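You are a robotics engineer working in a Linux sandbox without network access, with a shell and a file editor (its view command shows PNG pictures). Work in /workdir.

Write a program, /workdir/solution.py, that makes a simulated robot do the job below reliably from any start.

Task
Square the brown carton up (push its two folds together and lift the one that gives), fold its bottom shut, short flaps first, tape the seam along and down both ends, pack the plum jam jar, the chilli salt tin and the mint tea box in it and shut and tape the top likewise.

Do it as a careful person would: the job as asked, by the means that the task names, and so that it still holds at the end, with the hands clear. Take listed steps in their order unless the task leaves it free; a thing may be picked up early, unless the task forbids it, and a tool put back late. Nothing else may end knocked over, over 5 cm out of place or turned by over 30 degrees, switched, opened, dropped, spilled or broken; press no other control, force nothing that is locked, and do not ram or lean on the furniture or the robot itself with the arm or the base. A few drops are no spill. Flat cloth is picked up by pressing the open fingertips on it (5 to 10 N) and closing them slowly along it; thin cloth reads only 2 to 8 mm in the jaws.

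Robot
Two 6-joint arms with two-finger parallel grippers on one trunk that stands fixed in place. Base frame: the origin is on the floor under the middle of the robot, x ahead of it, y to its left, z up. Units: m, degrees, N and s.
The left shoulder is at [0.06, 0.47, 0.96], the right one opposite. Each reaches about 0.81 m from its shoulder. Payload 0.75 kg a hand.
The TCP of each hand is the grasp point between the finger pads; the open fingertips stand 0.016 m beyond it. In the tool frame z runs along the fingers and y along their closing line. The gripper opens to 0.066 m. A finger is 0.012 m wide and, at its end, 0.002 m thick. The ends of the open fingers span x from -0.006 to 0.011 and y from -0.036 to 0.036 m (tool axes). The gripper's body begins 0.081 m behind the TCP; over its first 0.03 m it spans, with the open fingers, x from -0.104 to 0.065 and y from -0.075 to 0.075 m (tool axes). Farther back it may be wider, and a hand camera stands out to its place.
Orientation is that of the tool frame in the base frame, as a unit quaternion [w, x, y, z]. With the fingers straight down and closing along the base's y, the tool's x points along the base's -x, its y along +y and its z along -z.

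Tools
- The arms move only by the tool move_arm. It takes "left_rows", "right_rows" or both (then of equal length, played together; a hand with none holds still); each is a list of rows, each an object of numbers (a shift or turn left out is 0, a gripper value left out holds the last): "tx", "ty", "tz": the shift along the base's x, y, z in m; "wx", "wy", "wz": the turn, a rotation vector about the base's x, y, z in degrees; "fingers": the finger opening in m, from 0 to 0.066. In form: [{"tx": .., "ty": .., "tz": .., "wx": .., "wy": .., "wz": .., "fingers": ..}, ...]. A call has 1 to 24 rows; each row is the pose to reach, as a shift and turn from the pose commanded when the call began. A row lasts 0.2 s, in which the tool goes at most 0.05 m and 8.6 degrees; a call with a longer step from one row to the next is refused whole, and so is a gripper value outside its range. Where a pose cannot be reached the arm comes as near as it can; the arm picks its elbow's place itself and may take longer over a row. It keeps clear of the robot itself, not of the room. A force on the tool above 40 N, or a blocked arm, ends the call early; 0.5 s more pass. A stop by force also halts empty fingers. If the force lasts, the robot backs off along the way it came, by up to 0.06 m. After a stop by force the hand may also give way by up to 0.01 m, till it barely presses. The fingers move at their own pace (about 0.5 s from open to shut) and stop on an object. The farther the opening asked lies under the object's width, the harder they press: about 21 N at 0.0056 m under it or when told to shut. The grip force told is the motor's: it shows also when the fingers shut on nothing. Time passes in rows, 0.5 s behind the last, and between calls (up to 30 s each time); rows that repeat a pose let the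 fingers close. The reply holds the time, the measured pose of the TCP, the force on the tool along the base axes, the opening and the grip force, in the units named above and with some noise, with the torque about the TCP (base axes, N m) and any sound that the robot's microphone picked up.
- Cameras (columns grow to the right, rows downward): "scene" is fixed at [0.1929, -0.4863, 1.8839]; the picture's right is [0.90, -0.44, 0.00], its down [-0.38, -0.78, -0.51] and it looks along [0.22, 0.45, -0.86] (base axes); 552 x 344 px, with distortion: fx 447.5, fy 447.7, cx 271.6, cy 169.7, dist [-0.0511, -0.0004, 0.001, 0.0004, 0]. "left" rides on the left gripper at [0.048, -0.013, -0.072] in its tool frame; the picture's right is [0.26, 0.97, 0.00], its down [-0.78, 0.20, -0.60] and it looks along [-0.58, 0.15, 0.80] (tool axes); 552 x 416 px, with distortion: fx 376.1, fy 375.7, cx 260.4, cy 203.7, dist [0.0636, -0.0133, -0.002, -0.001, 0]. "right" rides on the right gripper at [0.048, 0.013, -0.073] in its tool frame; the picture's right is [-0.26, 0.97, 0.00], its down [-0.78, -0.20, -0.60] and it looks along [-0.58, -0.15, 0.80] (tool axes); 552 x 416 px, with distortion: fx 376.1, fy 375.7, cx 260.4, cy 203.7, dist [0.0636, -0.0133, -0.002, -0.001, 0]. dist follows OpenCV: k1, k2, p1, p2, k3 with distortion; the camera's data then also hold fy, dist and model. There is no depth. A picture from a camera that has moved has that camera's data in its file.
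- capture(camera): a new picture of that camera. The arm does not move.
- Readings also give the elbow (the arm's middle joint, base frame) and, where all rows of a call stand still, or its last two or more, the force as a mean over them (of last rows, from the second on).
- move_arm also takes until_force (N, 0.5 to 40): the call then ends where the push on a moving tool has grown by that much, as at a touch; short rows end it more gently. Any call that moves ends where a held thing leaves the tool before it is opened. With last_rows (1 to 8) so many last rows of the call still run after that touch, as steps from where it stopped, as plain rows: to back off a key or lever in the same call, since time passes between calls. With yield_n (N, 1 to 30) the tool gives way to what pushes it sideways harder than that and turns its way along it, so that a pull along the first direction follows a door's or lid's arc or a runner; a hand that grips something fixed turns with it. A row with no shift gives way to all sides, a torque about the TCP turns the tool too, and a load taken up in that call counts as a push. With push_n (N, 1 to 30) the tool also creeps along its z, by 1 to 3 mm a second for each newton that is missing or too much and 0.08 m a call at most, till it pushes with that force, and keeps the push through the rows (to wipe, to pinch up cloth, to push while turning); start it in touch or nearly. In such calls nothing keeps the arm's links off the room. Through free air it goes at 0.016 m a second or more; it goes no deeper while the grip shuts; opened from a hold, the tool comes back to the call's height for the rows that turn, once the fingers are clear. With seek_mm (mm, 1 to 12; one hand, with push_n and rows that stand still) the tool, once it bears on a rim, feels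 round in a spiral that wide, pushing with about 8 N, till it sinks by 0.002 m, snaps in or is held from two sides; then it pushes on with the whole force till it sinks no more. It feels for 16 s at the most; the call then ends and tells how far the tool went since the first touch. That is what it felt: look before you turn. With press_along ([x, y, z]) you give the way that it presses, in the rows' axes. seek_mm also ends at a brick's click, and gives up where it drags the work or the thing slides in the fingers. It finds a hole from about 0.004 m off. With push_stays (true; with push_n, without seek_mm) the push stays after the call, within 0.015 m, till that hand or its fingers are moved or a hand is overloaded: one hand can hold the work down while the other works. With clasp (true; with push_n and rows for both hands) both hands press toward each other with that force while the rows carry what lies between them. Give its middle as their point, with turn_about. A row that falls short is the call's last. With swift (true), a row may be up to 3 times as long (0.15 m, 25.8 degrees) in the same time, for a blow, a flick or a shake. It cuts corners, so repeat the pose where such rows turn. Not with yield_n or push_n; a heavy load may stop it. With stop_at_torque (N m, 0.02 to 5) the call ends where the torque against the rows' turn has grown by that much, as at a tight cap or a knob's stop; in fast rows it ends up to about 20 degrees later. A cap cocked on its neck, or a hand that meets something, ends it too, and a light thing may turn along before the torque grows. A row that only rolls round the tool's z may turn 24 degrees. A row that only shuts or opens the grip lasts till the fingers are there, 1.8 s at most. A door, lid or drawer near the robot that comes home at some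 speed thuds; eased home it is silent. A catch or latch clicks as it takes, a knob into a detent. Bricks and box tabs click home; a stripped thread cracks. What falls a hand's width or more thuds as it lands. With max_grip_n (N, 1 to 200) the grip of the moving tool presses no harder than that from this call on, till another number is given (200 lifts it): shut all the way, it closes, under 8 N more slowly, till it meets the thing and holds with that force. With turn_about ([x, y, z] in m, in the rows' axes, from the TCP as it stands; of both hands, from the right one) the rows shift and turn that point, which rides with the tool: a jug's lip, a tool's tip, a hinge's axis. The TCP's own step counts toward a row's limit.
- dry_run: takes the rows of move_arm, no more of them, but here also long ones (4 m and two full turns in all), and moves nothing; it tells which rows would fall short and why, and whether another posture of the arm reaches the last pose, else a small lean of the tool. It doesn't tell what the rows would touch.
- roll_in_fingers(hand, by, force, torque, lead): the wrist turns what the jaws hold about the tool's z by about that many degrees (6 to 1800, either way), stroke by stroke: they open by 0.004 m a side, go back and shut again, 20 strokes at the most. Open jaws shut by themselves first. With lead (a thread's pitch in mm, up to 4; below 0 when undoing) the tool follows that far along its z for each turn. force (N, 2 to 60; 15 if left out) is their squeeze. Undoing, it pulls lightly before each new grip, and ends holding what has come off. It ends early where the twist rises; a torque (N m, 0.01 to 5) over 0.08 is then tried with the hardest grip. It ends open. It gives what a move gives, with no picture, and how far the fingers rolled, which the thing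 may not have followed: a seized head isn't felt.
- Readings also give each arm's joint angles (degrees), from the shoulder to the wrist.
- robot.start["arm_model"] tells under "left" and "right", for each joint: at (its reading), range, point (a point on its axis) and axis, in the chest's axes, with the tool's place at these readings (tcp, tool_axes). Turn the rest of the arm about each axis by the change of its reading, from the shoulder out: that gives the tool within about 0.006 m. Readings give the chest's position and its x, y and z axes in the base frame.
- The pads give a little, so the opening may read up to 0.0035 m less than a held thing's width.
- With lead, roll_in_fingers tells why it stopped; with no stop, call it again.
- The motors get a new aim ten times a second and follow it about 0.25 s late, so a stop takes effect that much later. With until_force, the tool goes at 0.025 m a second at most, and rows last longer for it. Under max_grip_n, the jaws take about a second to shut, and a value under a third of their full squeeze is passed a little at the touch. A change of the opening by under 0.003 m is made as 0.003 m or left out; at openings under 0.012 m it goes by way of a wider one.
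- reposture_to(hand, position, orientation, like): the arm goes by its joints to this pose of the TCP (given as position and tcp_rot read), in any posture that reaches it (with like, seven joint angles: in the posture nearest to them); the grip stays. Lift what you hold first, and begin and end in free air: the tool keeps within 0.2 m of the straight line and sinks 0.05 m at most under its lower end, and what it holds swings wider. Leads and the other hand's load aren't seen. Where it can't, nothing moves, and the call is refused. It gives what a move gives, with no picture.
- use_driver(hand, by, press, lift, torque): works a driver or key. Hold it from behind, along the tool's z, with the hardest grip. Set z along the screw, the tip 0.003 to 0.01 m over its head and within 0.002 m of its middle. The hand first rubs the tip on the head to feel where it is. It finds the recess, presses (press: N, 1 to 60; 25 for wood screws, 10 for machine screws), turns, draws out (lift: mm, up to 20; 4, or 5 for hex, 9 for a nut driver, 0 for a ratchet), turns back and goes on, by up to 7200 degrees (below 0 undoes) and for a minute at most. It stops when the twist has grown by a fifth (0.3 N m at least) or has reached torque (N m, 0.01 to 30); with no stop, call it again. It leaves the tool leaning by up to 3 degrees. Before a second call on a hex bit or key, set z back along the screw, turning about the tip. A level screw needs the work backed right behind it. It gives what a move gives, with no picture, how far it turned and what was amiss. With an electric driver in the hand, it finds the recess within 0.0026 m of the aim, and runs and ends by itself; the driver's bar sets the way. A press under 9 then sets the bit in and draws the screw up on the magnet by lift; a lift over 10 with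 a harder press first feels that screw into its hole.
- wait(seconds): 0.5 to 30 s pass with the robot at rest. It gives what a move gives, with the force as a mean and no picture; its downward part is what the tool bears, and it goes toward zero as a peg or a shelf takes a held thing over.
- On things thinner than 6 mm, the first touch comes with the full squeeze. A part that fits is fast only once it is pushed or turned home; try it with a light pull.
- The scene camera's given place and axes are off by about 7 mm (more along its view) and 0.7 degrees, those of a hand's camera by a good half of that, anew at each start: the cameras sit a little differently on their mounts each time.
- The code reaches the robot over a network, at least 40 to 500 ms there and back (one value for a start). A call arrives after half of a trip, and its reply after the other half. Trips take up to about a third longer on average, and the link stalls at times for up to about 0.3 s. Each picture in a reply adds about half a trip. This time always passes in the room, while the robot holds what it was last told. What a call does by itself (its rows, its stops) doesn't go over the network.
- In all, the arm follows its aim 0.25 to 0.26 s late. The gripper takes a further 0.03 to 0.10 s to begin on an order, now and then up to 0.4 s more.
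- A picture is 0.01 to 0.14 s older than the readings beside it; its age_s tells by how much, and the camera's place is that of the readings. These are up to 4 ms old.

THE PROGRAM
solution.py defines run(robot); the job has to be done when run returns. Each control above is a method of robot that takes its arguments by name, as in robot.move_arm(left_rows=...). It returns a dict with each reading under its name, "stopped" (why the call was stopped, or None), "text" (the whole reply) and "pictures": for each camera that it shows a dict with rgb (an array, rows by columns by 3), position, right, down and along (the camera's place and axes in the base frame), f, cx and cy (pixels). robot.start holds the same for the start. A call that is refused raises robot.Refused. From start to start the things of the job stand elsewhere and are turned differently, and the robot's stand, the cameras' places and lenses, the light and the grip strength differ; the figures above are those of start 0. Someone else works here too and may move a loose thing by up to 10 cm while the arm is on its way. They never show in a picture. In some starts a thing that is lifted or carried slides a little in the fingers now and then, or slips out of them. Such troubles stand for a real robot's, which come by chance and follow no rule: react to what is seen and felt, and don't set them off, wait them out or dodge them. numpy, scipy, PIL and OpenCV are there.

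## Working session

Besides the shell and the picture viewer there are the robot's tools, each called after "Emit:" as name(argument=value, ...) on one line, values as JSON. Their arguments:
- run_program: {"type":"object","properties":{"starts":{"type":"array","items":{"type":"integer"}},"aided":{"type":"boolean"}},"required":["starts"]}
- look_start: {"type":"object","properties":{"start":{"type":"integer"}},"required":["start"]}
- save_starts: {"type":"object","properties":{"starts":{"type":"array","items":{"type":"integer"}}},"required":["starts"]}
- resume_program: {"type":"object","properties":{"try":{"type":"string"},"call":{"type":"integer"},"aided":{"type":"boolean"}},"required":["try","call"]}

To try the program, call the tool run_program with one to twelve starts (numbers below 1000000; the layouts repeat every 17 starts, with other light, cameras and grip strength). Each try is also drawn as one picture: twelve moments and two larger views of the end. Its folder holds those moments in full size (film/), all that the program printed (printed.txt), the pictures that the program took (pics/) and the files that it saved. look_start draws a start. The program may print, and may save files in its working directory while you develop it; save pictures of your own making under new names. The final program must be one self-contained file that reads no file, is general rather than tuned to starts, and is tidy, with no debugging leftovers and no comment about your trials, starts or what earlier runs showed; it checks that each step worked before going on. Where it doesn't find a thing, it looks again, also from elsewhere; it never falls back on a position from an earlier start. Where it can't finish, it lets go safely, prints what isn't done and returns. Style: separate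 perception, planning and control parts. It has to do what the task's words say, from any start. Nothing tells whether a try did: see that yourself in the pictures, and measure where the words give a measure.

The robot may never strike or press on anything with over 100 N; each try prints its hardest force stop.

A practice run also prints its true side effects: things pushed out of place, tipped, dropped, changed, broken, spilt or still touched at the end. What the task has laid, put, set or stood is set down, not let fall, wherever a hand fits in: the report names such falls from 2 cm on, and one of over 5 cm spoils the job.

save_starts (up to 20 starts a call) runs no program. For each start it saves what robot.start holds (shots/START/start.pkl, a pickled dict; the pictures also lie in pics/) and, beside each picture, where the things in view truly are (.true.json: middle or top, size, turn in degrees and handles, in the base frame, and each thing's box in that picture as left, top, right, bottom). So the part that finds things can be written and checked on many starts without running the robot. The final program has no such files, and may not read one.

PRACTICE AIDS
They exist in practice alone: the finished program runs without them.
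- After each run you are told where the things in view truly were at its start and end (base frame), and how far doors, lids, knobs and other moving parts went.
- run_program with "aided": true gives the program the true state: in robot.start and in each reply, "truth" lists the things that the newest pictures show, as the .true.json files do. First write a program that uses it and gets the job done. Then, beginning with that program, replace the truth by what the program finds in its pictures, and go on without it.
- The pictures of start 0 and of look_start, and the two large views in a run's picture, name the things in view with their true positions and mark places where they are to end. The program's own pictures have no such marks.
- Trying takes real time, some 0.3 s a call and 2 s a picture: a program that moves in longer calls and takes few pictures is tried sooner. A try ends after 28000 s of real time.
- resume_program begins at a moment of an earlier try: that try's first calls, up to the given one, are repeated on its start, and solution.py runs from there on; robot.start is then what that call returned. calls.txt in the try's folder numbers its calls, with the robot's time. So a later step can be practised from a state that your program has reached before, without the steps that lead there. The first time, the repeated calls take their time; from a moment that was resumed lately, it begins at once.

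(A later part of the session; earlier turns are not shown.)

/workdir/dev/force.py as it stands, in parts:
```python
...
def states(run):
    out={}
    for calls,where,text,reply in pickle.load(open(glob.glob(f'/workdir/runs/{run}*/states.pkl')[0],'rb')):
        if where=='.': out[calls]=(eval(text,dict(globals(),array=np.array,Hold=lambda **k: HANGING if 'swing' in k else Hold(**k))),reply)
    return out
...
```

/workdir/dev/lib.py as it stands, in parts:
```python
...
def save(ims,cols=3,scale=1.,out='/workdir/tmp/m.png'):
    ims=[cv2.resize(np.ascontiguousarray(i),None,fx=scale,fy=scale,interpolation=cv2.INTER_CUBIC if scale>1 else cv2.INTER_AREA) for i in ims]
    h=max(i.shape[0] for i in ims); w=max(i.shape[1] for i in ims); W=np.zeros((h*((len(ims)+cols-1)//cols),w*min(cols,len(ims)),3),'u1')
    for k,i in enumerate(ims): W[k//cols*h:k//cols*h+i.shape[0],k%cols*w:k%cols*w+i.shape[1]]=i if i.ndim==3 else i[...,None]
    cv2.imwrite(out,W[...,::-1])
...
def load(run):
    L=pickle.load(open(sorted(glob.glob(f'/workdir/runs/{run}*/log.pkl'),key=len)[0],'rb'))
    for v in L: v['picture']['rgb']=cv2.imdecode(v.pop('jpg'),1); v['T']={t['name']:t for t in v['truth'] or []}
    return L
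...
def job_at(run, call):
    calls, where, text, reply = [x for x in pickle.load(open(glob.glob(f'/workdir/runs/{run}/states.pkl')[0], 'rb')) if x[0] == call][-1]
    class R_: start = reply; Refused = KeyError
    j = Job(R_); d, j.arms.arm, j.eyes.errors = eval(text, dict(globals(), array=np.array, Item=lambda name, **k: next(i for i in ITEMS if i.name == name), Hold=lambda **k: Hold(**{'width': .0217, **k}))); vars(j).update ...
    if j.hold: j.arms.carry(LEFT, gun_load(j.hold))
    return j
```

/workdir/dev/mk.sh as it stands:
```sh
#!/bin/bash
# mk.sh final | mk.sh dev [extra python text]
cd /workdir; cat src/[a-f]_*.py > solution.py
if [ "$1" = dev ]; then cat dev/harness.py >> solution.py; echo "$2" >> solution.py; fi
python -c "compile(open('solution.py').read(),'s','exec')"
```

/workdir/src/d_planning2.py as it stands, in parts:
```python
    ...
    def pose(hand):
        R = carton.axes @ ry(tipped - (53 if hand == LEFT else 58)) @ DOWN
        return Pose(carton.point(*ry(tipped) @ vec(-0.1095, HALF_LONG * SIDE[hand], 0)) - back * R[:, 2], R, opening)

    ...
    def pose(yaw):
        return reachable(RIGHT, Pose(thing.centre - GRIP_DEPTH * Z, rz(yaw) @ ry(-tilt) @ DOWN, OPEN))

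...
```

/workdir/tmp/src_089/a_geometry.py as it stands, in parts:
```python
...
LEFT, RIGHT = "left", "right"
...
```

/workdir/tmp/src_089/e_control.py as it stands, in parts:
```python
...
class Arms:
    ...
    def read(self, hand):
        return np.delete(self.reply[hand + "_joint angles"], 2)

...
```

```bash
cd /workdir && sed -n 1,138p src/d_planning.py; sed -n 1,17p src/d_planning2.py; sed -n 203,270p src/d_planning2.py; cat dev/harness.py
```

```text
# ======================================================================================
# Planning
# ======================================================================================

REACH = 0.598                                   # of the wrist from the shoulder, short of a straight arm
PARKED = vec(-45, -20, 112, 0, 88, -20)         # clear of the scene camera's view of the table
ASIDE = vec(0, -20, 112, 0, 88, 0)              # clear of its view of the carton
CLUTTER = Box(vec(0.5, 0, 0.78), np.eye(3), vec(0.3, 0.6, 0.04))      # whatever lies about at first
WORK = Carton(vec(0.378, 0.045, MIDDLE_HEIGHT["bottom up"]), -47, "bottom up")
PACKING = Carton(vec(0.394, 0.022, MIDDLE_HEIGHT["upright"]), -38, "upright", lower=SHUT)
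PLACES = {"bottom up": WORK, "upright": PACKING}
SQUARING_X = 0.476                              # where the flat carton leaves the left hand room before the deck
GUN_REST = Gun(vec(0.56, 0.42, GUN_HEIGHT), 8)

Load = namedtuple("Load", "weight centre contact parts")        # in tool axes
NO_LOAD = Load(0.0, 0 * Z, TIP * Z, ())
Body = namedtuple("Body", "q opening load")


def leaflet_zone(gun=None):
    """Where the leaflet may stand, leaning back: ahead, but not where the gun was found."""
    right, left = -0.23, min(0.29, gun.centre[1] - 0.05) if gun and gun.centre[0] > 0.6 else 0.29
    return Box(vec(0.773, (left + right) / 2, 0.843), ry(25), vec(0.1, (left - right) / 2, 0.16))


def reachable(hand, pose):
    """The pose, leant towards the shoulder about the fingertips as far as the reach demands."""
    tip = pose.p + TIP * pose.R[:, 2]
    axis = unit(np.cross(pose.R[:, 2], tip - shoulder(hand)))
    for lean in np.arange(0, 25, 0.5):
        leant = at_tip(tip, from_rotvec(axis * lean) @ pose.R, pose.opening)
        if np.linalg.norm(leant.p - HAND * leant.R[:, 2] - shoulder(hand)) <= REACH:
            return leant
    raise OutOfReach(f"the {hand} arm cannot reach {np.round(pose.p, 3)}")


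def sample_motion(start, steps, speed, turn):
    """Rows of (joint angles, opening) for each hand, in straight lines through steps of poses."""
    rows, q = [], dict(start)
    origin = {hand: forward(hand, q[hand]) for hand in q}
    for step in steps:
        count = 1 + int(max(max(np.linalg.norm(pose.p - origin[hand].p) / speed,
                                np.linalg.norm(to_rotvec(pose.R @ origin[hand].R.T)) / turn)
                            for hand, pose in step.items()) - 1e-6)
        for index in range(1, count + 1):
            for hand, pose in step.items():
                q[hand] = nearest_posture(hand, reachable(hand, between(origin[hand], pose, index / count)), q[hand])
                if joint_margin(q[hand]) < 0:
                    raise OutOfReach(f"a joint of the {hand} arm would meet its limit")
            rows.append({hand: (q[hand], pose.opening) for hand, pose in step.items()})
        origin.update(step)
    return rows


def joint_line(hand, start, end):
    """Joint angles from start to end, in steps that the tool can make in a row."""
    way = [forward(hand, start + (end - start) * share).p for share in np.linspace(0, 1, 9)]
    turn = np.linalg.norm(np.abs(end - start) @ [[1, 0, 0], [0, 1, 0], [0, 1, 0], [0, 0, 1], [0, 1, 0], [0, 0, 1]])
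    count = 1 + int(max(np.linalg.norm(np.diff(way, axis=0), axis=1).max() * 8 / 0.042, turn / 8))
    return [start + (end - start) * index / count for index in range(1, count + 1)]


def clearance(parts, boxes, other=None):
    """Least distance of an arm's parts from boxes and from a tree of the other arm's points."""
    points = np.concatenate(parts)
    least = min(box_distance(points, box).min() for box in boxes)
    return least if other is None else min(least, other.query(points, distance_upper_bound=0.06)[0].min() - 0.012)


def body_points(hand, body):
    return np.concatenate(arm_parts(hand, body.q, body.opening, body.load.parts))


def find_route(hand, body, end, boxes, other):
    """Joint angles that lead an arm to an end, clear of the boxes and of the other arm; None if there are none."""
    @cache
    def room(*q):
        return clearance([body_points(hand, body._replace(q=q))], boxes, other)

    def ways_out(q):
        pose, ways = forward(hand, q), [[q]]
        for shift in (0.05 * Z, 0.11 * Z, 0.18 * Z, vec(-0.045, 0, 0.09), -0.07 * pose.R[:, 2]):
            try:
                rows = sample_motion({hand: q}, [{hand: shifted(pose, shift)}], 0.03, 7)
                ways.append([q] + [row[hand][0] for row in rows])
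            except OutOfReach:
                pass
        ways += [way + joint_line(hand, way[-1], way[-1] - vec(0, lift, 0, 0, 0, 0))
                 for way in (ways[0], ways[-1]) for lift in (15, 32)]
        need = min(0.015, room(*q) - 0.003)
        return [way for way in ways if all(room(*angles) >= need for angles in way[1:])], need

    if joint_margin(end) < 0 or room(*end) < -0.006:
        return None
    (outs, need_out), (ins, need_in) = ways_out(body.q), ways_out(end)
    options = [(out, joint_line(hand, out[-1], back[-1]), back) for out in outs for back in ins]
    options += [(out, joint_line(hand, out[-1], ASIDE) + joint_line(hand, ASIDE, back[-1]), back)
                for out in outs for back in ins]
    options.sort(key=lambda option: sum(map(len, option)))
    for wanted, (out, middle, back) in product((0.02, 0.011), options):
        growth = 0.004 * np.arange(len(middle))
        needs = np.minimum(wanted, np.minimum(need_out + growth, need_in + growth[::-1]))
        if all(room(*q) >= need for q, need in zip(middle, needs)):
            return out[1:] + middle + back[-2::-1]
    return None


def plan_travel(bodies, ends, boxes):
    """Lists of rows that take the arms to their ends: together where they keep apart, else one after the other."""
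    def apart(row):
        left, right = (body_points(hand, bodies[hand]._replace(q=row[hand][0])) for hand in SIDE)
        return cKDTree(left).query(right, distance_upper_bound=0.025)[0].min() > 0.025

    for order in permutations(ends):
        now, routes = dict(bodies), {}
        for hand in order:
            other = RIGHT if hand == LEFT else LEFT
            route = find_route(hand, now[hand], ends[hand], boxes, cKDTree(body_points(other, now[other])))
            if route is None:
                break
            routes[hand] = [(q, now[hand].opening) for q in route]
            now[hand] = now[hand]._replace(q=ends[hand])
        else:
            rows = [{hand: route[min(index, len(route) - 1)] for hand, route in routes.items()}
                    for index in range(max(map(len, routes.values())))]
            if len(routes) == 1 or all(map(apart, rows)):
                return [rows]
            return [[{hand: row} for row in route] for hand, route in routes.items()]
    raise OutOfReach(f"no free way for the {' and the '.join(ends)} arm")


def looking(hand, target, R, distance):
    """Pose whose camera sees a point between the open fingers."""
    side = SIDE[hand]
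    return Pose(target - R @ (vec(0.048, -0.013 * side, -0.072) + distance * unit((-0.62, 0.13 * side, 0.78))), R, OPEN)



def both(value_of):
    return {hand: value_of(hand) for hand in SIDE}


def raised(step, height):
    return {hand: shifted(pose, height * Z) for hand, pose in step.items()}


def overlooking(hand, target):
    """A pose from which a hand's camera sees what lies round a point."""
    return reachable(hand, looking(hand, target, rz(heading(target - shoulder(hand))) @ ry(-5) @ DOWN, 0.33))


# ---- Squaring the carton up ----


# ---- The tape gun ----

WALL = HALF_LONG + 0.002 + ROLLER               # from the carton's middle to the roller on an end wall


def gun_hover(grasp):
    return shifted(grasp, 0.11 * Z + 0.035 * unit(grasp.R[:, 0] * (1, 1, 0)))


def gun_grasp(gun):
    """The left hand round the gun's handle, askew as far as its last joint demands and leant as the deck allows."""
    for skew, lean in product(sorted(range(-24, 25, 2), key=abs), (25, 20, 15, 10, 5)):
        grasp = Pose(gun.point(-0.199, 0.033, -0.0025), rz(gun.yaw + skew) @ ry(-lean) @ DOWN @ rz(180), 0.05)
        way = np.array([postures(LEFT, reachable(LEFT, pose))[0]
                        for pose in (grasp, gun_hover(grasp), shifted(grasp, 0.2 * Z))])
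        if (np.abs(way[:, 5]).max() < 164 and np.ptp(way[:, 5]) < 90
                and clearance(arm_parts(LEFT, way[0], grasp.opening), ROOM[1:]) > 0.012):
            return grasp
    raise OutOfReach("the left hand cannot take the tape gun")


def handy(gun, others):
    """Whether the left hand can take the gun as it lies."""
    with suppress(OutOfReach):
        q = postures(LEFT, reachable(LEFT, gun_grasp(gun)))[0]
        return not gun.flipped and clearance(arm_parts(LEFT, q, 0.05), others) > 0.008
    return False


def gun_load(hold, weight=4.0):
    return Load(weight, vec(0.05, 0, 0.06), hold.roller, [hold.roller + part @ hold.axes.T for part in GUN_PARTS])


def relaying(gun, others):
    """The left hand round the end of the fallen gun's handle, and its poses as it lays the dangling gun out."""
    def way(turn):
        R = rz(GUN_REST.yaw + turn + 180 * gun.flipped) @ DOWN
        arc = [Pose(GUN_REST.point(0.012 - 0.274 * cosd(angle), 0.0335, 0.25 * sind(angle) - 0.0025), R, 0.0)
               for angle in np.linspace(80, 0, 9)]
        return [Pose(gun.point(-0.262, 0.0335, -0.0025), rz(gun.yaw + turn) @ DOWN, 0.046), shifted(arc[0], 0.05 * Z), *arc]

    def room(poses):
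        ends = [postures(LEFT, reachable(LEFT, pose))[0] for pose in (poses[0], poses[1], poses[-1])]
        return min(clearance(arm_parts(LEFT, ends[0], 0.046), ROOM[1:] + others), min(map(joint_margin, ends)) / 1000)

    poses = max(way(0), way(180), key=room)
    if room(poses) < -0.003:
        raise OutOfReach("the left hand cannot get at the fallen tape gun")
    return poses[0], poses[1:]


DANGLING = Load(4.0, 0.12 * Z, TIP * Z, [box_outline(vec(-0.04, -0.075, 0.1), vec(0.04, 0.075, 0.275), 0.014)])


def rolling(hold, carton, along, height, lean, across=0.0):
    """Left hand with the roller so far along the seam and above the top, and the gun leant ahead so far."""
    R = carton.axes @ rx(-lean) @ np.column_stack([-Z, -Y, -X]) @ hold.axes.T
    return Pose(carton.on_top(across, along, height) - R @ hold.roller, R, 0.0)


def inspecting(hand, carton):
    """A pose from which a hand's camera sees its end wall of the shut carton, and the top."""
    side = SIDE[hand]
    R = carton.axes @ (rz(-55) if hand == LEFT else rz(90)) @ ry(-10) @ DOWN
    return reachable(hand, looking(hand, carton.point(0, side * 0.09, 0.03), R, 0.24))




# ---- development harness ----
import pickle, traceback, glob, os, time, sys, functools
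np.set_printoptions(precision=4, suppress=True, linewidth=250)
DEV = open('dev.txt', 'w', buffering=1)
def log(*a): print(*a, file=DEV)
def mm(v): return '[' + ' '.join('%.0f' % (1000 * x) for x in v) + ']'
def ints(v): return '[' + ' '.join('?' if x is None else '%.0f' % x for x in v) + ']'
def true_carton(T, like):
    g = lambda n: T.get('brown carton ' + n)
    l, r, f = g('left wall'), g('right wall'), T.get('brown carton')
    if not (l or r): return None
    w, sign = (l, 1) if l else (r, -1)
    if w['centre'][2] < .755:
        yaw = heading(-vec(*w['axis'])); return Flat(vec(*w['centre'][:2], TABLE) - rz(yaw) @ vec(0, .105 * sign, 0), yaw)
    if l and r: a, b = vec(*l['centre']), vec(*r['centre']); c = (a + b) / 2; yaw = wrap(heading(a - b) - 90)
    elif f: yaw = wrap(f['yaw'] + 90); c = vec(*w['centre']) - rz(yaw) @ Y * .107 * sign
    else: return None
    l = w
    att = 'lying' if abs(l['axis'][2]) < .7 else 'upright' if l['axis'][2] * UPSIGN > 0 else 'bottom up'
    names = dict(lying=('bottom', 'top', ('left', 'right', 'front', 'back')), upright=('top', 'bottom', ('left', 'right', 'back', 'front')))
    up, lo, ws = names['upright' if att == 'upright' else 'lying']
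    fl = lambda e, d: tuple((g(f'{w} {e} flap') or {}).get('now', x if like else None) for w, x in zip(ws, d))
    sh = (90 - l['now']) * (-1 if att == 'upright' else 1)
    return Carton(c, yaw, att, sh, fl(up, getattr(like, 'upper', (0,) * 4)), fl(lo, getattr(like, 'lower', (0,) * 4)), getattr(like, 'play', (0,) * 4))
UPSIGN = -1
def true_gun(T):
    g = T.get('red tape gun')
    if g: return Gun(vec(*g['centre']) + rz(g['yaw']) @ vec(.1415, -.0505, 0), g['yaw'])
def true_item(T, i):
    if i.name in T: return Standing(vec(*T[i.name]['centre'][:2], T[i.name]['foot_top_z'][1]), wrap(T[i.name]['yaw'], 90), i)
def show(t):
    if t is None: return 'None'
    s = f'{mm(t.centre)} {t.yaw:.1f}'
    return s + (f' {t.attitude[:3]} {t.shear:.0f} {ints(t.upper)}' if isinstance(t, Carton) else '')
class Rec:
    def __init__(s, robot):
        s.r = robot; s.start = robot.start; s.Refused = robot.Refused; s.log = []; s.truth = {}; s.fresh = {}; s.calls = 0; s.last = robot.start; s.job = None; s.where = []; s.shown = ''; s.see(robot.start)
    def see(s, r):
        if r.get('truth'): s.fresh.update({t['name']: t for t in r['truth']}); s.truth.update(s.fresh); s.tc = true_carton(s.fresh, None) or getattr(s, 'tc', None)
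    def __getattr__(s, name):
        def call(**k):
            try: r = getattr(s.r, name)(**k)
            except s.Refused as e: log('   REFUSED', name, e); s.calls += 1; raise
            s.calls += 1
            if name == 'capture':
                s.see(r); p = r['pictures'][k['camera']]
                s.log.append(dict(camera=k['camera'], picture={a: b for a, b in p.items() if a != 'rgb'}, jpg=cv2.imencode('.png', p['rgb'])[1], reply={a: b for a, b in s.last.items() if a not in ('pictures', 'truth')}, truth=r.get('truth'), where='/'.join(s.where), state=state(s.job)))
            else:
                s.last = r; s.fresh = {}; s.see(r)
                odd = [l[:170] for l in r['text'].split('\n') if not l.startswith(('left_', 'right_', 'chest', 't:', 'left joints', 'right joints', 'stops so'))]
                s.odd = ' '.join(odd).replace('heard: ', '')
                if odd and name != 'move_arm': log('   !', r['t'], odd)
            return r
        return call
    def save(s): pickle.dump(s.log, open('log.pkl', 'wb'))
def state(j):
    with np.printoptions(precision=9, threshold=10 ** 9, linewidth=10 ** 6):
        return repr((dict((k, v) for k, v in vars(j).items() if k not in ('arms', 'eyes', 'robot')), {h: replace(a, load=a.load._replace(parts=())) for h, a in j.arms.arm.items()}, j.eyes.errors))
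def restore(j, text, reply):
    d, j.arms.arm, j.eyes.errors = eval(text, dict(globals(), array=np.array, Item=lambda name, **k: next(i for i in ITEMS if i.name == name), Hold=lambda **k: Hold(**{'width': .0217, **k}))); vars(j).update(d); j.arms.reply = reply
    if j.hold: j.arms.carry(LEFT, gun_load(j.hold))
STATES = []
def traced(name, f):
    @functools.wraps(f)
    def g(s, *a, **k):
        r = s.arms.robot; r.where.append(name)
        STATES.append((r.calls, '/'.join(r.where), state(s), {a: b for a, b in s.arms.reply.items() if a not in ('pictures', 'truth')}))
        log(f'> {r.calls} t={s.arms.reply["t"]:.0f} {"/".join(r.where)} pic {len(r.log)}')
        try: return f(s, *a, **k)
        except Trouble as e:
            if not hasattr(e, 'told'): e.told = 1; log('TROUBLE', name, e)
            raise
        finally: r.where.pop()
    return g
QUIET = ('steps', 'obstacles', 'expect', 'travel', 'step_aside', 'locate', 'approach', 'approach_carton', 'roll', 'roller', 'correct_roller', 'set_hold', 'at_work', 'long_hover', 'see_carton', 'see_gun', 'see_thing', 'attempt', 'succeeds')
for cls in (Bench, Job):
    for n_, f_ in list(vars(cls).items()):
        if callable(f_) and not n_.startswith('_') and n_ not in QUIET: setattr(cls, n_, traced(n_, f_))
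def true_roller(j):
    r = j.arms.robot; g = r.fresh.get('red tape gun'); c = getattr(r, 'tc', None)
    if not g or not isinstance(c, Carton): return None
    o = vec(*c.centre[:2], c.centre[2] + .0505); C = c.axes.T @ (vec(*g['centre']) - o); H = c.axes.T @ (vec(*g['handles'][0]) - o); d = H - C
    lam = np.degrees(np.arctan2(d[1], d[2])) - 10.3; G = rx(-lam) @ np.column_stack([-Z, -Y, -X]); p = C + G @ vec(.1415, -.0505, 0); p[0] = C[0] + (C[0] - H[0]) * 1.45
    return p, lam, g['tilt']
def gunstate(j):
    t = true_roller(j); r = j.arms.reply; tau = jacobian(LEFT, j.arms.read(LEFT)).T @ np.r_[r['left_contact_force'], r['left_ft_torque']]
    return (f"TRUE {mm(t[0])} lean {t[1]:.0f} tilt {t[2]}" if t else '') + f' t6 {tau[5]:.2f} push{ints(j.arms.arm[LEFT].push @ j.carton.axes)}'
_send = Arms.send
def send(s, orders, options):
    try: _send(s, orders, options)
    finally:
        if WATCH: s.robot.see(s.robot.r.capture(camera=SCENE)); s.robot.calls += 1
        f = sys._getframe(1)
        last = ''
        while f and f.f_code.co_name in ('send3', 'play', 'follow', 'move', 'shift', 'grip', 'settle', 'travel', 'roll', 'step_aside'): last = f.f_code.co_name; f = f.f_back
        j = s.robot.job; c = true_carton(s.robot.fresh, None); taping = j.hold and isinstance(j.carton, Carton) and not any('_gun' in w for w in s.robot.where)
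        log(f'   {s.robot.calls} {f.f_code.co_name} {last} n{len(orders)}', *[f'{h[0].upper()} lack{mm(s.lack(h))} ' + (f'w{1000 * s.width(h):.1f}' if taping else f'F{ints(s.force(h))} w{1000 * s.width(h):.0f}') for h in SIDE if h in orders[0]],
            'roller ' + mm(j.roller()) + ' ' + gunstate(j) if taping else '', '| ' + show(c) if c and show(c) != s.robot.shown else '', '!' + s.robot.odd if s.robot.odd else '')
        s.robot.shown = show(c) if c else s.robot.shown
        STATES.append((s.robot.calls, '.', state(j), {a: b for a, b in s.reply.items() if a not in ('pictures', 'truth')}))
Arms.send = send
_locate = Bench.locate
def locate(s, name, find, guesses, hands, spare):
    r = s.arms.robot; shares = []; t0 = time.process_time(); n0 = len(r.log)
    def spy(*a):
        out = find(*a); shares.append(round(float(out[1]), 2)); return out
    try: found = _locate(s, name, spy, guesses, hands, spare)
    except Trouble:
        found = None
        if not SUBST: log(f'  = {name} pics {n0}.. shares {shares} NOT FOUND'); raise
    g = guesses[0]; T = r.fresh
    true = true_carton(T, found or g) if name == 'carton' else true_gun(T) if name == 'tape gun' else true_item(T, g.item)
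    bad = true is not None and (found is None or type(found) != type(true) or np.linalg.norm((found.centre - true.centre)[:2]) > .012 or getattr(found, 'attitude', 0) != getattr(true, 'attitude', 0)
                                or ((not isinstance(true, Standing) or true.item.square) and abs(wrap(found.yaw - true.yaw, 90 if isinstance(true, Standing) else 360)) > 6)
                                or (isinstance(true, Carton) and np.abs(np.subtract(found.upper, true.upper)).max() > 20))
    log(f'  = {name} pics {n0}.. shares {shares} cpu {time.process_time() - t0:.1f} found {show(found)} true {show(true)}', 'BAD' * bool(bad))
    if bad and SUBST:
        if isinstance(true, Carton): true = replace(true, centre=vec(*true.centre[:2], (found or g).centre[2] if (found or g).attitude == true.attitude else MIDDLE_HEIGHT[true.attitude]))
        return true
    if found is None: raise Trouble(name + ' not found')
    return found
Bench.locate = locate
def spy(name, text):
    f = globals()[name]
    def g(*a):
        out = f(*a); log('  =', name, text(a, out)); return out
    globals()[name] = g
spy('find_roller', lambda a, o: f'{mm(o[0] - a[1])} {o[1]:.2f}')
spy('find_seam', lambda a, o: f'{1000 * (o[0].centre - a[1].centre) @ a[1].axes[:, 0]:.1f} {o[0].yaw - a[1].yaw:.1f} {o[1]:.2f}')
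spy('find_bare', lambda a, o: {k: int(v) for k, v in o.items()})
SUBST, RESUME, CODE, WATCH = False, None, None, False
_run, _init = run, Job.__init__
def init(s, robot): _init(s, robot); robot.job = s
Job.__init__ = init
def run(robot):
    r = Rec(robot)
    try:
        if RESUME:
            j = Job(r) if 'left_joint angles' in r.start else None
            calls, where, text, reply = [x for x in pickle.load(open(glob.glob(f'/workdir/runs/{RESUME[0]}/states.pkl')[0], 'rb')) if x[0] == RESUME[1]][-1]
            if j is None: r.start = r.last = reply; j = Job(r)
            restore(j, text.replace(', sure=True', '').replace(', sure=False', ''), reply); r.calls = calls; CODE(j)
        elif CODE: CODE(Job(r))
        else: _run(r)
    except Exception as e:
        log(traceback.format_exc() if not isinstance(e, Trouble) else repr(e)); print('EXC', '/'.join(f.name for f in traceback.extract_tb(e.__traceback__) if f.name != 'g'), repr(e))
    r.save(); pickle.dump(STATES, open('states.pkl', 'wb'))
def from_step(j, name):
    names = [n for n, _ in j.steps()]
    for n, step in j.steps()[next(i for i, n in enumerate(names) if name in n):]:
        if not j.attempt(n, step): return
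```

```bash
cd /workdir && cat dev/lib.py | cut -c1-260; ls runs | tail -30 | tr '\n' ' '; for r in $(grep -l "left the\|left_the\|slipped" runs/08*/dev.txt); do echo == $r; grep -n -m2 "left the\|slipped" $r | cut -c1-250; done
```

```text
import glob,pickle,json,os,sys,time
for f in sorted(glob.glob('/workdir/src/[a-f]_*.py')): exec(compile(open(f).read(),f,'exec'))
np.set_printoptions(precision=3,suppress=True,linewidth=200)
def truths(n):
    T={}
    for f in glob.glob(f'/workdir/shots/{n}/pics/*.true.json'):
        t=json.load(open(f)); T.update({a['name']:a for a in (t if isinstance(t,list) else t['things'])})
    return T
def true_flat(T):
    for k,d in (('back wall',-.075),('left wall',.105),('right wall',-.105)):
        w=T.get('brown carton '+k)
        if w:
            yaw=heading(-vec(*w['axis'])); return Flat(vec(*w['centre'][:2],TABLE)-rz(yaw)@vec(0,d,0),yaw)
def true_gun(T):
    g=T.get('red tape gun')
    if g: return Gun(vec(*g['centre'])+rz(g['yaw'])@vec(.1415,-.0505,0),g['yaw'])
def true_items(T):
    return {i.name:Standing(vec(*T[i.name]['centre'][:2],T[i.name]['foot_top_z'][1]),wrap(T[i.name]['yaw'],90),i) for i in ITEMS if i.name in T}
def save(ims,cols=3,scale=1.,out='/workdir/tmp/m.png'):
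    ims=[cv2.resize(np.ascontiguousarray(i),None,fx=scale,fy=scale,interpolation=cv2.INTER_CUBIC if scale>1 else cv2.INTER_AREA) for i in ims]
    h=max(i.shape[0] for i in ims); w=max(i.shape[1] for i in ims); W=np.zeros((h*((len(ims)+cols-1)//cols),w*min(cols,len(ims)),3),'u1')
    for k,i in enumerate(ims): W[k//cols*h:k//cols*h+i.shape[0],k%cols*w:k%cols*w+i.shape[1]]=i if i.ndim==3 else i[...,None]
    cv2.imwrite(out,W[...,::-1])
def start(n): return pickle.load(open(f'/workdir/shots/{n}/start.pkl','rb'))
def load(run):
    L=pickle.load(open(sorted(glob.glob(f'/workdir/runs/{run}*/log.pkl'),key=len)[0],'rb'))
    for v in L: v['picture']['rgb']=cv2.imdecode(v.pop('jpg'),1); v['T']={t['name']:t for t in v['truth'] or []}
    return L
ERR0={LEFT:np.zeros(15),RIGHT:np.zeros(15),'scene':np.zeros(6)}
def mkview(v,E=ERR0):
    r=v['reply']; q={h:np.delete(r[h+'_joint angles'],2) for h in SIDE}
    parts=[p for h in SIDE for p in arm_parts(h,q[h]+E[h][6:12],r[h+'_gripper_width'])]
    w=View(v['camera'],v['picture'],q.get(v['camera']),E[v['camera']],parts); w.rgb=v['picture']['rgb']; return w
def draw(w,edges=None,boxes=(),k=1,col=(0,255,0)):
    im=cv2.resize(w.rgb,None,fx=k,fy=k,interpolation=cv2.INTER_CUBIC); m=cv2.resize(w.free,None,fx=k,fy=k)<.5; im[m]=im[m]*.7+vec(0,0,70)
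    if edges is not None:
        for u in w.camera.project(edges.points[w.sees(edges.points,boxes)]): cv2.circle(im,tuple(np.round((u+.5)*k-.5).astype(int)),1,col,-1)
    return im if w.name=='scene' else im[::-1,::-1]
def startview(n,cam='scene'):
    s=start(n); return mkview(dict(camera=cam,picture=s['pictures'][cam],reply=s))
RUNS62=(102,105,109,110,113,117)
def load62(n):
    L=load(f'062_start{n}'); E=pickle.load(open(f'/workdir/tmp/E{n}.pkl','rb')); T={}
    for v in L: T.update(v['T'])
    return L,E,T
def st(v): return eval(v["state"].replace(', sure=True','').replace(', sure=False',''),dict(globals(),array=np.array,Hold=(lambda H_:lambda **k:H_(**{"width":.0217,**k}))(Hold),Item=lambda name,**k: next(i for i in ITEMS if i.name==name)))
def lview(v):
    d,arms,E=st(v); return mkview(v,E)
def pics(run,idx,cols=3,scale=1.):
    L=load(run); save([L[i]['picture']['rgb'] if L[i]['camera']=='scene' else L[i]['picture']['rgb'][::-1,::-1] for i in idx],cols,scale); return L
def job_at(run, call):
    calls, where, text, reply = [x for x in pickle.load(open(glob.glob(f'/workdir/runs/{run}/states.pkl')[0], 'rb')) if x[0] == call][-1]
    class R_: start = reply; Refused = KeyError
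    j = Job(R_); d, j.arms.arm, j.eyes.errors = eval(text, dict(globals(), array=np.array, Item=lambda name, **k: next(i for i in ITEMS if i.name == name), Hold=lambda **k: Hold(**{'width': .0217, **k}))); vars(j).update(d)
    if j.hold: j.arms.carry(LEFT, gun_load(j.hold))
    return j
084_start180 084_start181 084_start182 084_start183 084_start184 084_start186 088_start170 088_start171 088_start172 088_start173 088_start176 088_start177 088_start179 088_start180 088_start184 088_start185 088_start201 088_start204 089_start173 089_start176 089_start184 089_start201 089_start260 089_start261 089_start262 089_start263 089_start264 089_start265 089_start266 089_start267 == runs/082_start8/dev.txt
17:   85 CODE travel n21 L lack[0 0 0] F[2 0 1] w0   !stopped in row 14 (left hand): the held thing left the tool; the commanded pose is now the measured one
18:Trouble('a move was cut short: stopped in row 14 (left hand): the held thing left the tool; the commanded pose is now the measured one')
== runs/083_start13/dev.txt
752:   707 put_gun travel n7 L lack[0 0 0] F[0 0 1] w0   !stopped in row 7 (left hand): the held thing left the tool; the commanded pose is now the measured one
753:TROUBLE put_gun a move was cut short: stopped in row 7 (left hand): the held thing left the tool; the commanded pose is now the measured one
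== runs/083_start8/dev.txt
522:   558 take_gun shift n17 L lack[0 0 0] F[-1 1 -0] w0  | [384 13 790] -45.2 upr -1 [90 90 87 84] !stopped in row 12 (left hand): the held thing left the tool; the commanded pose is now the measured one
523:TROUBLE take_gun a move was cut short: stopped in row 12 (left hand): the held thing left the tool; the commanded pose is now the measured one
== runs/084_start174/dev.txt
457:   461 put_gun travel n4 L lack[0 0 0] F[0 0 0] w0   !stopped in row 4 (left hand): the held thing left the tool; the commanded pose is now the measured one
458:TROUBLE put_gun a move was cut short: stopped in row 4 (left hand): the held thing left the tool; the commanded pose is now the measured one
== runs/084_start186/dev.txt
288:   311 pick shift n6 R lack[0 0 0] F[-1 -1 -1] w30   !stopped in row 6 (right hand): the held thing left the tool; the commanded pose is now the measured one
289:TROUBLE pick a move was cut short: stopped in row 6 (right hand): the held thing left the tool; the commanded pose is now the measured one
== runs/089_start173/dev.txt
448:   451 put_gun travel n21 L lack[0 0 0] F[0 -1 2] w0   !stopped in row 15 (left hand): the held thing left the tool; the commanded pose is now the measured one
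449:TROUBLE put_gun a move was cut short: stopped in row 15 (left hand): the held thing left the tool; the commanded pose is now the measured one
== runs/089_start261/dev.txt
224:   237 put_gun move n2 L lack[0 0 0] F[-1 -0 0] w0   !stopped in row 2 (left hand): the held thing left the tool; the commanded pose is now the measured one
225:TROUBLE put_gun a move was cut short: stopped in row 2 (left hand): the held thing left the tool; the commanded pose is now the measured one
== runs/089_start266/dev.txt
195:   210 put_gun travel n21 L lack[0 0 0] F[-1 0 0] w0   !thud stopped in row 21 (left hand): the held thing left the tool; the commanded pose is now the measured one
196:TROUBLE put_gun a move was cut short: stopped in row 21 (left hand): the held thing left the tool; the commanded pose is now the measured one
```

```bash
cd /workdir && cat dev/m1.py; dev/mk.sh dev ""; OMP_NUM_THREADS=1 timeout 550 python dev/m1.py 9 2 2>&1 | tail -15 | cut -c1-250
```

```text
exec(open('/workdir/dev/lib.py').read()); exec(open('/workdir/dev/mock2.py').read())
import inspect, traceback
def stack(): return [f.function for f in inspect.stack(0)]
class Mock3(Mock):
    def __init__(s,n): super().__init__(n); s.held={h:0 for h in SIDE}; s.worst={}; s.job=None; s.calls=0
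    def move_arm(s,**k):
        st=stack(); name=next((f for f in st[1:] if hasattr(Job,f) and f not in('travel','roll','approach','approach_carton','step_aside','__init__')),'?')+('/t' if 'travel' in st else '')
        if 'max_grip_n' in k:
            if 'take_gun' in st: s.held[LEFT]=.021
            elif 'pick' in st: s.held[RIGHT]=.05
        n=len(k.get('left_rows') or k.get('right_rows')); assert n<=24
        o=dict(s.cmd)
        for i in range(n):
            for h in SIDE:
                if not k.get(h+'_rows'): continue
                r=k[h+'_rows'][i]
                c=Pose(o[h].p+vec(r['tx'],r['ty'],r['tz']),from_rotvec([r['wx'],r['wy'],r['wz']])@o[h].R,0); assert 0<=r['fingers']<=.066
                assert np.linalg.norm(c.p-s.cmd[h].p)<.05 and np.linalg.norm(to_rotvec(c.R@s.cmd[h].R.T))<8.6
                s.cmd[h]=c; q=nearest_posture(h,c,s.q[h])
                if r['fingers']>s.held[h]: s.held[h]=0
                s.w[h]=max(r['fingers'],s.held[h])
                if np.abs(q-s.q[h]).max()>20: print('  jump',name,h,s.q[h].round(),q.round())
                s.q[h]=q
            s.check(name)
        s.calls+=1
        r=s.rep(.2*n+.6); r['text']='heard: rip rip snap'; return r
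    def check(s,name):
        j=s.job; P={h:np.concatenate(arm_parts(h,s.q[h]-sag(h,s.q[h]),s.w[h],j.arms.arm[h].load.parts)) for h in SIDE}
        d={'hands':cKDTree(P[LEFT]).query(P[RIGHT],distance_upper_bound=.05)[0].min()}
        for h in SIDE:
            d['deck'+h[0]]=box_distance(P[h],ROOM[1]).min(); d['back'+h[0]]=box_distance(P[h],leaflet_zone()).min(); d['joint'+h[0]]=joint_margin(s.q[h])/400
            if j.gun is not None:
                if not j.hold and 'gun' not in name: d['gun'+h[0]]=clearance([P[h]],j.gun.boxes())
                if j.things and name[:4] not in ('pack','pick','set_'): d['things'+h[0]]=clearance([P[h]],[b for t in j.things.values() for b in t.boxes()])
                if 'gun' in name or name[:4] in ('pack','pick','set_') or 'check' in name: d['carton'+h[0]]=clearance([P[h]],j.carton.boxes())
        for k,v in d.items():
            if v<s.worst.get((name,k),.012): s.worst[name,k]=v
class MJob(Job):
    def survey(s):
        T=truths(s.n); s.travel(both(lambda h:PARKED)); s.cartons=[true_flat(T)]; s.gun=true_gun(T); ti=true_items(T); s.things={i:ti[i.name] for i in ITEMS}
    def locate(s,name,find,guesses,hands,spare): return guesses[0]
find_roller=lambda v,r,a:(r,1); find_seam=lambda v,c:(c,1); find_bare=lambda v,c:{}
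_fs=find_standing; find_standing=lambda views,thing,radius:(thing,1)
Eyes.view=lambda s,name,hiding=0:None
Arms.pose=Arms.goal
if os.path.exists('/workdir/dev/m1_extra.py'): exec(open('/workdir/dev/m1_extra.py').read())
for n in map(int,sys.argv[1:]):
    r=Mock3(n); j=MJob(r); j.n=n; r.job=j; t=time.time(); times=[]
    try:
        for name,step in j.steps(): step(); times.append(round(r.r['t']))
    except Exception as e:
        print(n,'FAIL',name,repr(e),[f'{f.name}:{f.lineno}' for f in traceback.extract_tb(e.__traceback__)][1:])
    print(n,'t',times,'calls',r.calls,'cpu %.0f'%(time.time()-t),{f'{a}:{b}':round(v*1000) for (a,b),v in r.worst.items()})
9 t [4, 63, 91, 230, 270, 302, 323, 344, 364, 514, 514, 518] calls 266 cpu 15 {'take_gun/t:cartonr': -1, 'grip_handle:gunl': -1, 'take_gun:cartonr': -1, 'take_gun:backl': 6, 'lay:hands': 2, 'tape_near_end:hands': 5, 'tape_seam:hands': 9, 'release_han
2 t [5, 65, 93, 231, 271, 303, 323, 346, 369, 518, 518, 522] calls 267 cpu 15 {'lay_out:jointr': 8, 'feel_table:thingsr': 8, 'take_gun/t:cartonr': -1, 'grip_handle:gunl': -2, 'take_gun:cartonr': -1, 'lay:hands': 2, 'tape_near_end:hands': 5, 'tape_sea
```

```bash
cd /workdir && cat > tmp/g1.py <<'E'
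exec(open('/workdir/dev/lib.py').read())
ims=[]
for run,call in (('083_start13',707),('083_start8',558),('084_start174',461),('089_start173',451),('089_start261',237),('089_start266',210)):
    j=job_at(run,call); p=j.arms.pose(LEFT); roller=p.p+p.R@j.hold.roller if j.hold else None
    S=pickle.load(open(f'/workdir/runs/{run}/states.pkl','rb'))
    L=load(run)
    txt=open(f'/workdir/runs/{run}/dev.txt').read().split('\n')
    k=next(i for i,l in enumerate(txt) if 'left the tool' in l)
    n=next((int(l.split()[-1]) for l in txt[k:] if l.startswith('> ')),None)
    print(run,'hand',p.p,'z',p.R[:,2],'roller',roller,'pic',n,len(L))
    for v in L[n:n+3]:
        g=v['T'].get('red tape gun')
        if g: print('   ',v['camera'],{k:g[k] for k in g if k in('centre','yaw','tilt','handles')}); break
    sc=[v for v in L[n:] if v['camera']=='scene']
    if sc: ims.append(sc[0]['picture']['rgb'])
save(ims,3,1.)
E
OMP_NUM_THREADS=1 python tmp/g1.py
```

```text
083_start13 hand [0.502 0.354 0.932] z [ 0.416  0.128 -0.9  ] roller [0.691 0.381 0.849] pic 172 193
    scene {'centre': [0.483, 0.343, 0.769], 'yaw': 30.0, 'tilt': 0, 'handles': [[0.411, 0.281, 0.769]]}
083_start8 hand [0.368 0.422 0.887] z [ 0.358  0.035 -0.933] roller [0.549 0.41  0.791] pic 174 198
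    scene {'centre': [0.381, 0.43, 0.769], 'yaw': 7.0, 'tilt': 0, 'handles': [[0.29, 0.401, 0.769]]}
084_start174 hand [0.488 0.329 0.932] z [ 0.439 -0.021 -0.898] roller [0.673 0.288 0.849] pic 130 181
    scene {'centre': [0.472, 0.299, 0.769], 'yaw': -1.0, 'tilt': 0, 'handles': [[0.378, 0.284, 0.769]]}
089_start173 hand [0.451 0.274 1.005] z [ 0.137 -0.375 -0.917] roller [0.543 0.334 0.824] pic 128 139
    scene {'centre': [0.49, 0.198, 0.769], 'yaw': 8.0, 'tilt': 0, 'handles': [[0.401, 0.167, 0.769]]}
089_start261 hand [0.381 0.429 0.876] z [ 0.343  0.05  -0.938] roller [0.57  0.423 0.78 ] pic 72 158
    scene {'centre': [0.428, 0.398, 0.769], 'yaw': 26.0, 'tilt': 0, 'handles': [[0.352, 0.341, 0.769]]}
089_start266 hand [0.479 0.354 1.005] z [ 0.335 -0.182 -0.925] roller [0.619 0.434 0.872] pic 68 83
    scene {'centre': [0.332, 0.429, 0.767], 'yaw': 70.0, 'tilt': 175, 'handles': [[0.284, 0.347, 0.761]]}
```

View /workdir/tmp/m.png

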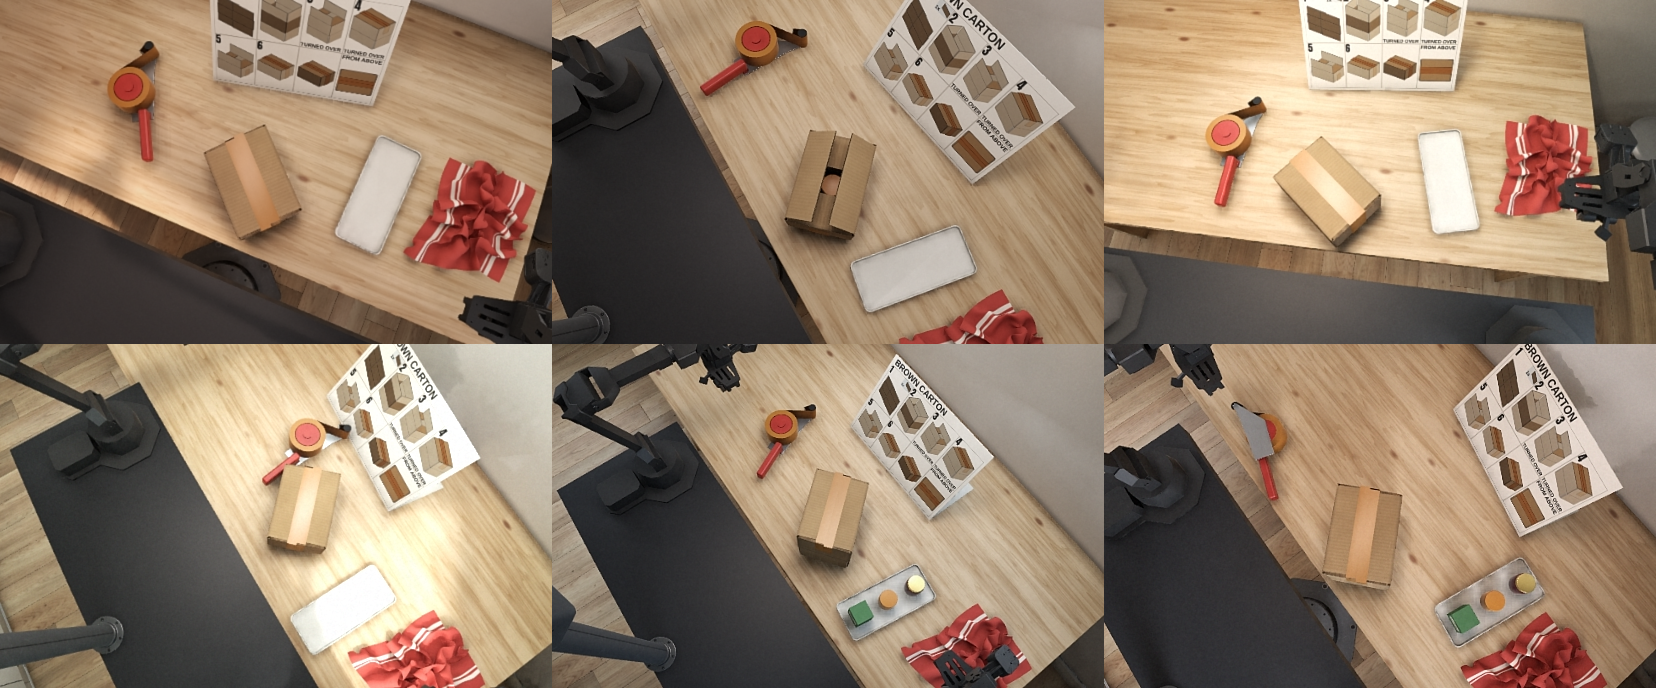

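```bash
cd /workdir && sed -n 126,175p src/b_models.py; sed -n 1,34p src/a_geometry.py | tail -24; sed -n 170,175p src/a_geometry.py; sed -n 196,260p runs/089_start266/dev.txt | cut -c1-220
```

```text
    """The squared carton, from its middle. Standing, its seam runs along y; lying, its tube runs along x."""
    attitude: str = "lying"
    shear: float = 0.0                  # how far its corners are from square
    upper: tuple = (0, 0, 0, 0)         # how far each flap is folded in; when lying, those at -x
    lower: tuple = (0, 0, 0, 0)
    play: tuple = (0, 0, 0, 0)          # how far each upper flap may be from that angle
    taped: bool = False                 # whether tape may hide the upper seam

    @property
    def top(self):
        """Outer face of the shut upper flaps."""
        return self.centre[2] + LONG_CREASE + 0.002

    def on_top(self, across, along, height=0.0):
        return self.point(across, along, LONG_CREASE + 0.002 + height)

    def panels(self):
        """The four walls, the four upper flaps and the four lower flaps."""
        axes = self.axes @ ry(-90) if self.attitude == "lying" else self.axes
        across = vec(cosd(self.shear), -sind(self.shear), 0)
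        walls = ((HALF_LONG * Y, across, HALF_SHORT, SHORT_CREASE), (-HALF_LONG * Y, -across, HALF_SHORT, SHORT_CREASE),
                 (-HALF_SHORT * across, Y, HALF_LONG, LONG_CREASE), (HALF_SHORT * across, -Y, HALF_LONG, LONG_CREASE))
        boxes = []

        def add(middle, along, up, half_width, half_height):
            boxes.append(Box(self.centre + axes @ middle, axes @ np.column_stack([along, up, np.cross(along, up)]),
                             vec(half_width, half_height, BOARD / 2)))

        for middle, along, half_width, crease in walls:
            add(middle, along, Z, half_width, crease)
        for end, angles in ((Z, self.upper), (-Z, self.lower)):
            for (middle, along, half_width, crease), angle in zip(walls, angles):
                up = end * cosd(angle) + np.cross(along, Z) * sind(angle)
                add(middle + crease * end + FLAP / 2 * up, along, up, half_width - 0.005, FLAP / 2)
        return boxes

    boxes = panels

    def flap_point(self, wall, angle, radius, off=0.0, along=0.0):
        """Point by an upper flap at that angle: so far from its crease, off its outer face and along it."""
        out, reach, crease = ((Y, HALF_LONG, SHORT_CREASE), (-Y, HALF_LONG, SHORT_CREASE),
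                              (-X, HALF_SHORT, LONG_CREASE), (X, HALF_SHORT, LONG_CREASE))[wall]
        return self.point(*(out * (reach - radius * sind(angle) + off * cosd(angle))
                            + Z * (crease + radius * cosd(angle) + off * sind(angle))
                            + (X if wall in (FAR, NEAR) else Y) * along))


def sprung_open(carton):
    """The carton as it is when nothing holds its folded long flaps down."""
    return replace(carton, upper=(90, 90, 38, 38), play=(0, 0, 40, 40), taped=False)

import cv2
import numpy as np
from scipy.spatial import cKDTree
from scipy.spatial.transform import Rotation

# ======================================================================================
# Geometry
# ======================================================================================

X, Y, Z = np.eye(3)
LEFT, RIGHT = "left", "right"
SIDE = {LEFT: 1, RIGHT: -1}
DOWN = np.diag([-1.0, 1.0, -1.0])       # fingers down, closing along the base's y
TIP = 0.016                             # fingertips beyond the tool's centre point
OPEN = 0.066                            # widest opening of the fingers
UPPER_ARM, FOREARM, HAND = (0.06, 0.0, 0.3), 0.3, 0.1997
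JOINT_LOW = np.array([-170, -102, 4, -170, -102, -169.0])       # short of the stops by the readings' errors
JOINT_HIGH = np.array([170, 70, 176, 170, 124, 169.0])

Pose = namedtuple("Pose", "p R opening")
Box = namedtuple("Box", "centre axes half")


    """Joint angles for a pose that follow on from the angles q."""
    return min((q + wrap(option - q) for option in postures(hand, pose)), key=lambda new: np.abs(new - q).sum())


def joint_margin(q):
    return min((q - JOINT_LOW).min(), (JOINT_HIGH - q).min())
TROUBLE put_gun a move was cut short: stopped in row 21 (left hand): the held thing left the tool; the commanded pose is now the measured one
> 210 t=348 let_go pic 68
> 210 t=348 let_go/note_losses pic 68
   211 let_go shift n5 L lack[0 3 10] F[-0 -0 -2] w0 R lack[-1 1 8] F[-1 0 -1] w0   
> 213 t=354 let_go/recover_gun pic 68
   215 locate step_aside n1 L lack[0 -1 -1] F[1 -1 -0] w0  | [388 37 864] -46.0 bot 2 [91 ? 90 ?] 
   216 locate travel n11 L lack[-0 -1 1] F[-0 1 1] w66   
  = tape gun pics 68.. shares [0.08, 0.55, 0.56, 0.1, 0.54, 0.51] cpu 9.2 found [331 552 769] 67.7 true [426 544 767] 70.0 BAD
   219 approach travel n5 L lack[-1 -1 -1] F[0 0 2] w66   
   222 locate step_aside n12 L lack[-0 -1 4] F[-1 0 -1] w66   
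   223 locate travel n11 L lack[-1 -1 -2] F[1 2 2] w66   
   226 locate travel n21 L lack[0 0 0] F[2 -0 1] w66   !left hand out of reach, approached as far as the arm can: row 5 (row 5: the arm would meet the robot's body; short by 0.007 m and 1.0 degrees)
  = tape gun pics 71.. shares [0.45, 0.48, 0.44, 0.45, 0.47, 0.48] NOT FOUND
TROUBLE recover_gun a move was cut short: out of reach
> 226 t=388 let_go pic 75
> 226 t=388 let_go/note_losses pic 75
   227 let_go shift n5 L lack[1 -0 1] F[0 1 -1] w66 R lack[-2 1 3] F[-2 1 -2] w0   
> 229 t=392 let_go/recover_gun pic 75
  = tape gun pics 75.. shares [0.53, 0.53, 0.54] cpu 2.8 found [321 574 769] 68.8 true [419 541 767] 68.0 BAD
   231 approach travel n13 L lack[-2 -2 -3] F[1 1 1] w66   
   234 locate step_aside n13 L lack[1 0 1] F[-2 -1 -2] w66   
   235 locate travel n11 L lack[-2 -1 -2] F[-0 1 2] w66   
  = tape gun pics 76.. shares [0.43, 0.44, 0.43, 0.51, 0.52, 0.49] cpu 10.8 found [320 565 769] 67.8 true [419 541 767] 68.0 BAD
   238 approach travel n6 L lack[-1 -2 -1] F[2 -1 2] w66   
> 238 t=418 let_go/recover_gun/relay_gun pic 80
   239 relay_gun travel n18 L lack[1 -2 2] F[-2 2 -1] w46  | [388 36 864] -45.6 bot 2 [91 93 90 90] 
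> 239 t=422 let_go/recover_gun/relay_gun/grip_handle pic 80
   240 grip_handle move n2 L lack[1 -2 1] F[-0 -2 1] w46   
   241 grip_handle settle n1 L lack[1 0 -1] F[1 0 -3] w46   
   242 grip_handle settle n1 L lack[0 1 1] F[-2 0 1] w46   
   243 grip_handle settle n1 L lack[-1 1 -2] F[1 -2 -0] w46   
   244 grip_handle move n4 L lack[-1 -1 -1] F[-0 -0 1] w46   
   245 grip_handle grip n1 L lack[0 -1 0] F[-0 -1 2] w22   
   246 relay_gun shift n20 L lack[1 -1 1] F[-1 -1 -7] w22   
   247 relay_gun travel n18 L lack[1 -1 2] F[-6 -0 -7] w22  | [388 37 864] -46.0 bot 2 [91 ? 90 ?] 
   248 relay_gun move n21 L lack[-9 -3 -17] F[2 3 16] w38  | [388 37 864] -46.0 bot 2 [91 93 90 90] 
   249 relay_gun move n17 L lack[0 0 0] F[-1 -2 1] w42   !stopped in row 5 (left hand): the force on the tool passed its limit at 46 N (the readings are from after the stop); the commanded pose is now the measured one
TROUBLE relay_gun a move was cut short: stopped in row 5 (left hand): the force on the tool passed its limit at 46 N (the readings are from after the stop); the commanded pose is now the measured one
> 249 t=445 let_go pic 80
> 249 t=445 let_go/note_losses pic 80
   250 let_go follow n1 L lack[-0 -1 0] F[-1 0 1] w66   
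   251 let_go shift n5 L lack[-1 -1 -4] F[-0 -0 -3] w66 R lack[-1 -0 4] F[-2 1 -2] w0  | [388 37 864] -46.0 bot 2 [91 ? 90 90] 
> 253 t=449 let_go/recover_gun pic 80
   255 locate step_aside n1 L lack[0 -1 -1] F[0 -0 -1] w66  | [388 37 864] -46.0 bot 2 [91 ? 90 ?] 
   256 locate travel n11 L lack[1 -3 3] F[-1 -0 1] w66   
   259 locate travel n21 L lack[0 0 0] F[1 -0 1] w66   !left hand out of reach, approached as far as the arm can: row 3 (row 3: the arm would meet the robot's body; short by 0.008 m and 1.0 degrees)
  = tape gun pics 80.. shares [0.01, 0.34, 0.36, 0.01, 0.32, 0.35] NOT FOUND
TROUBLE recover_gun a move was cut short: out of reach
```

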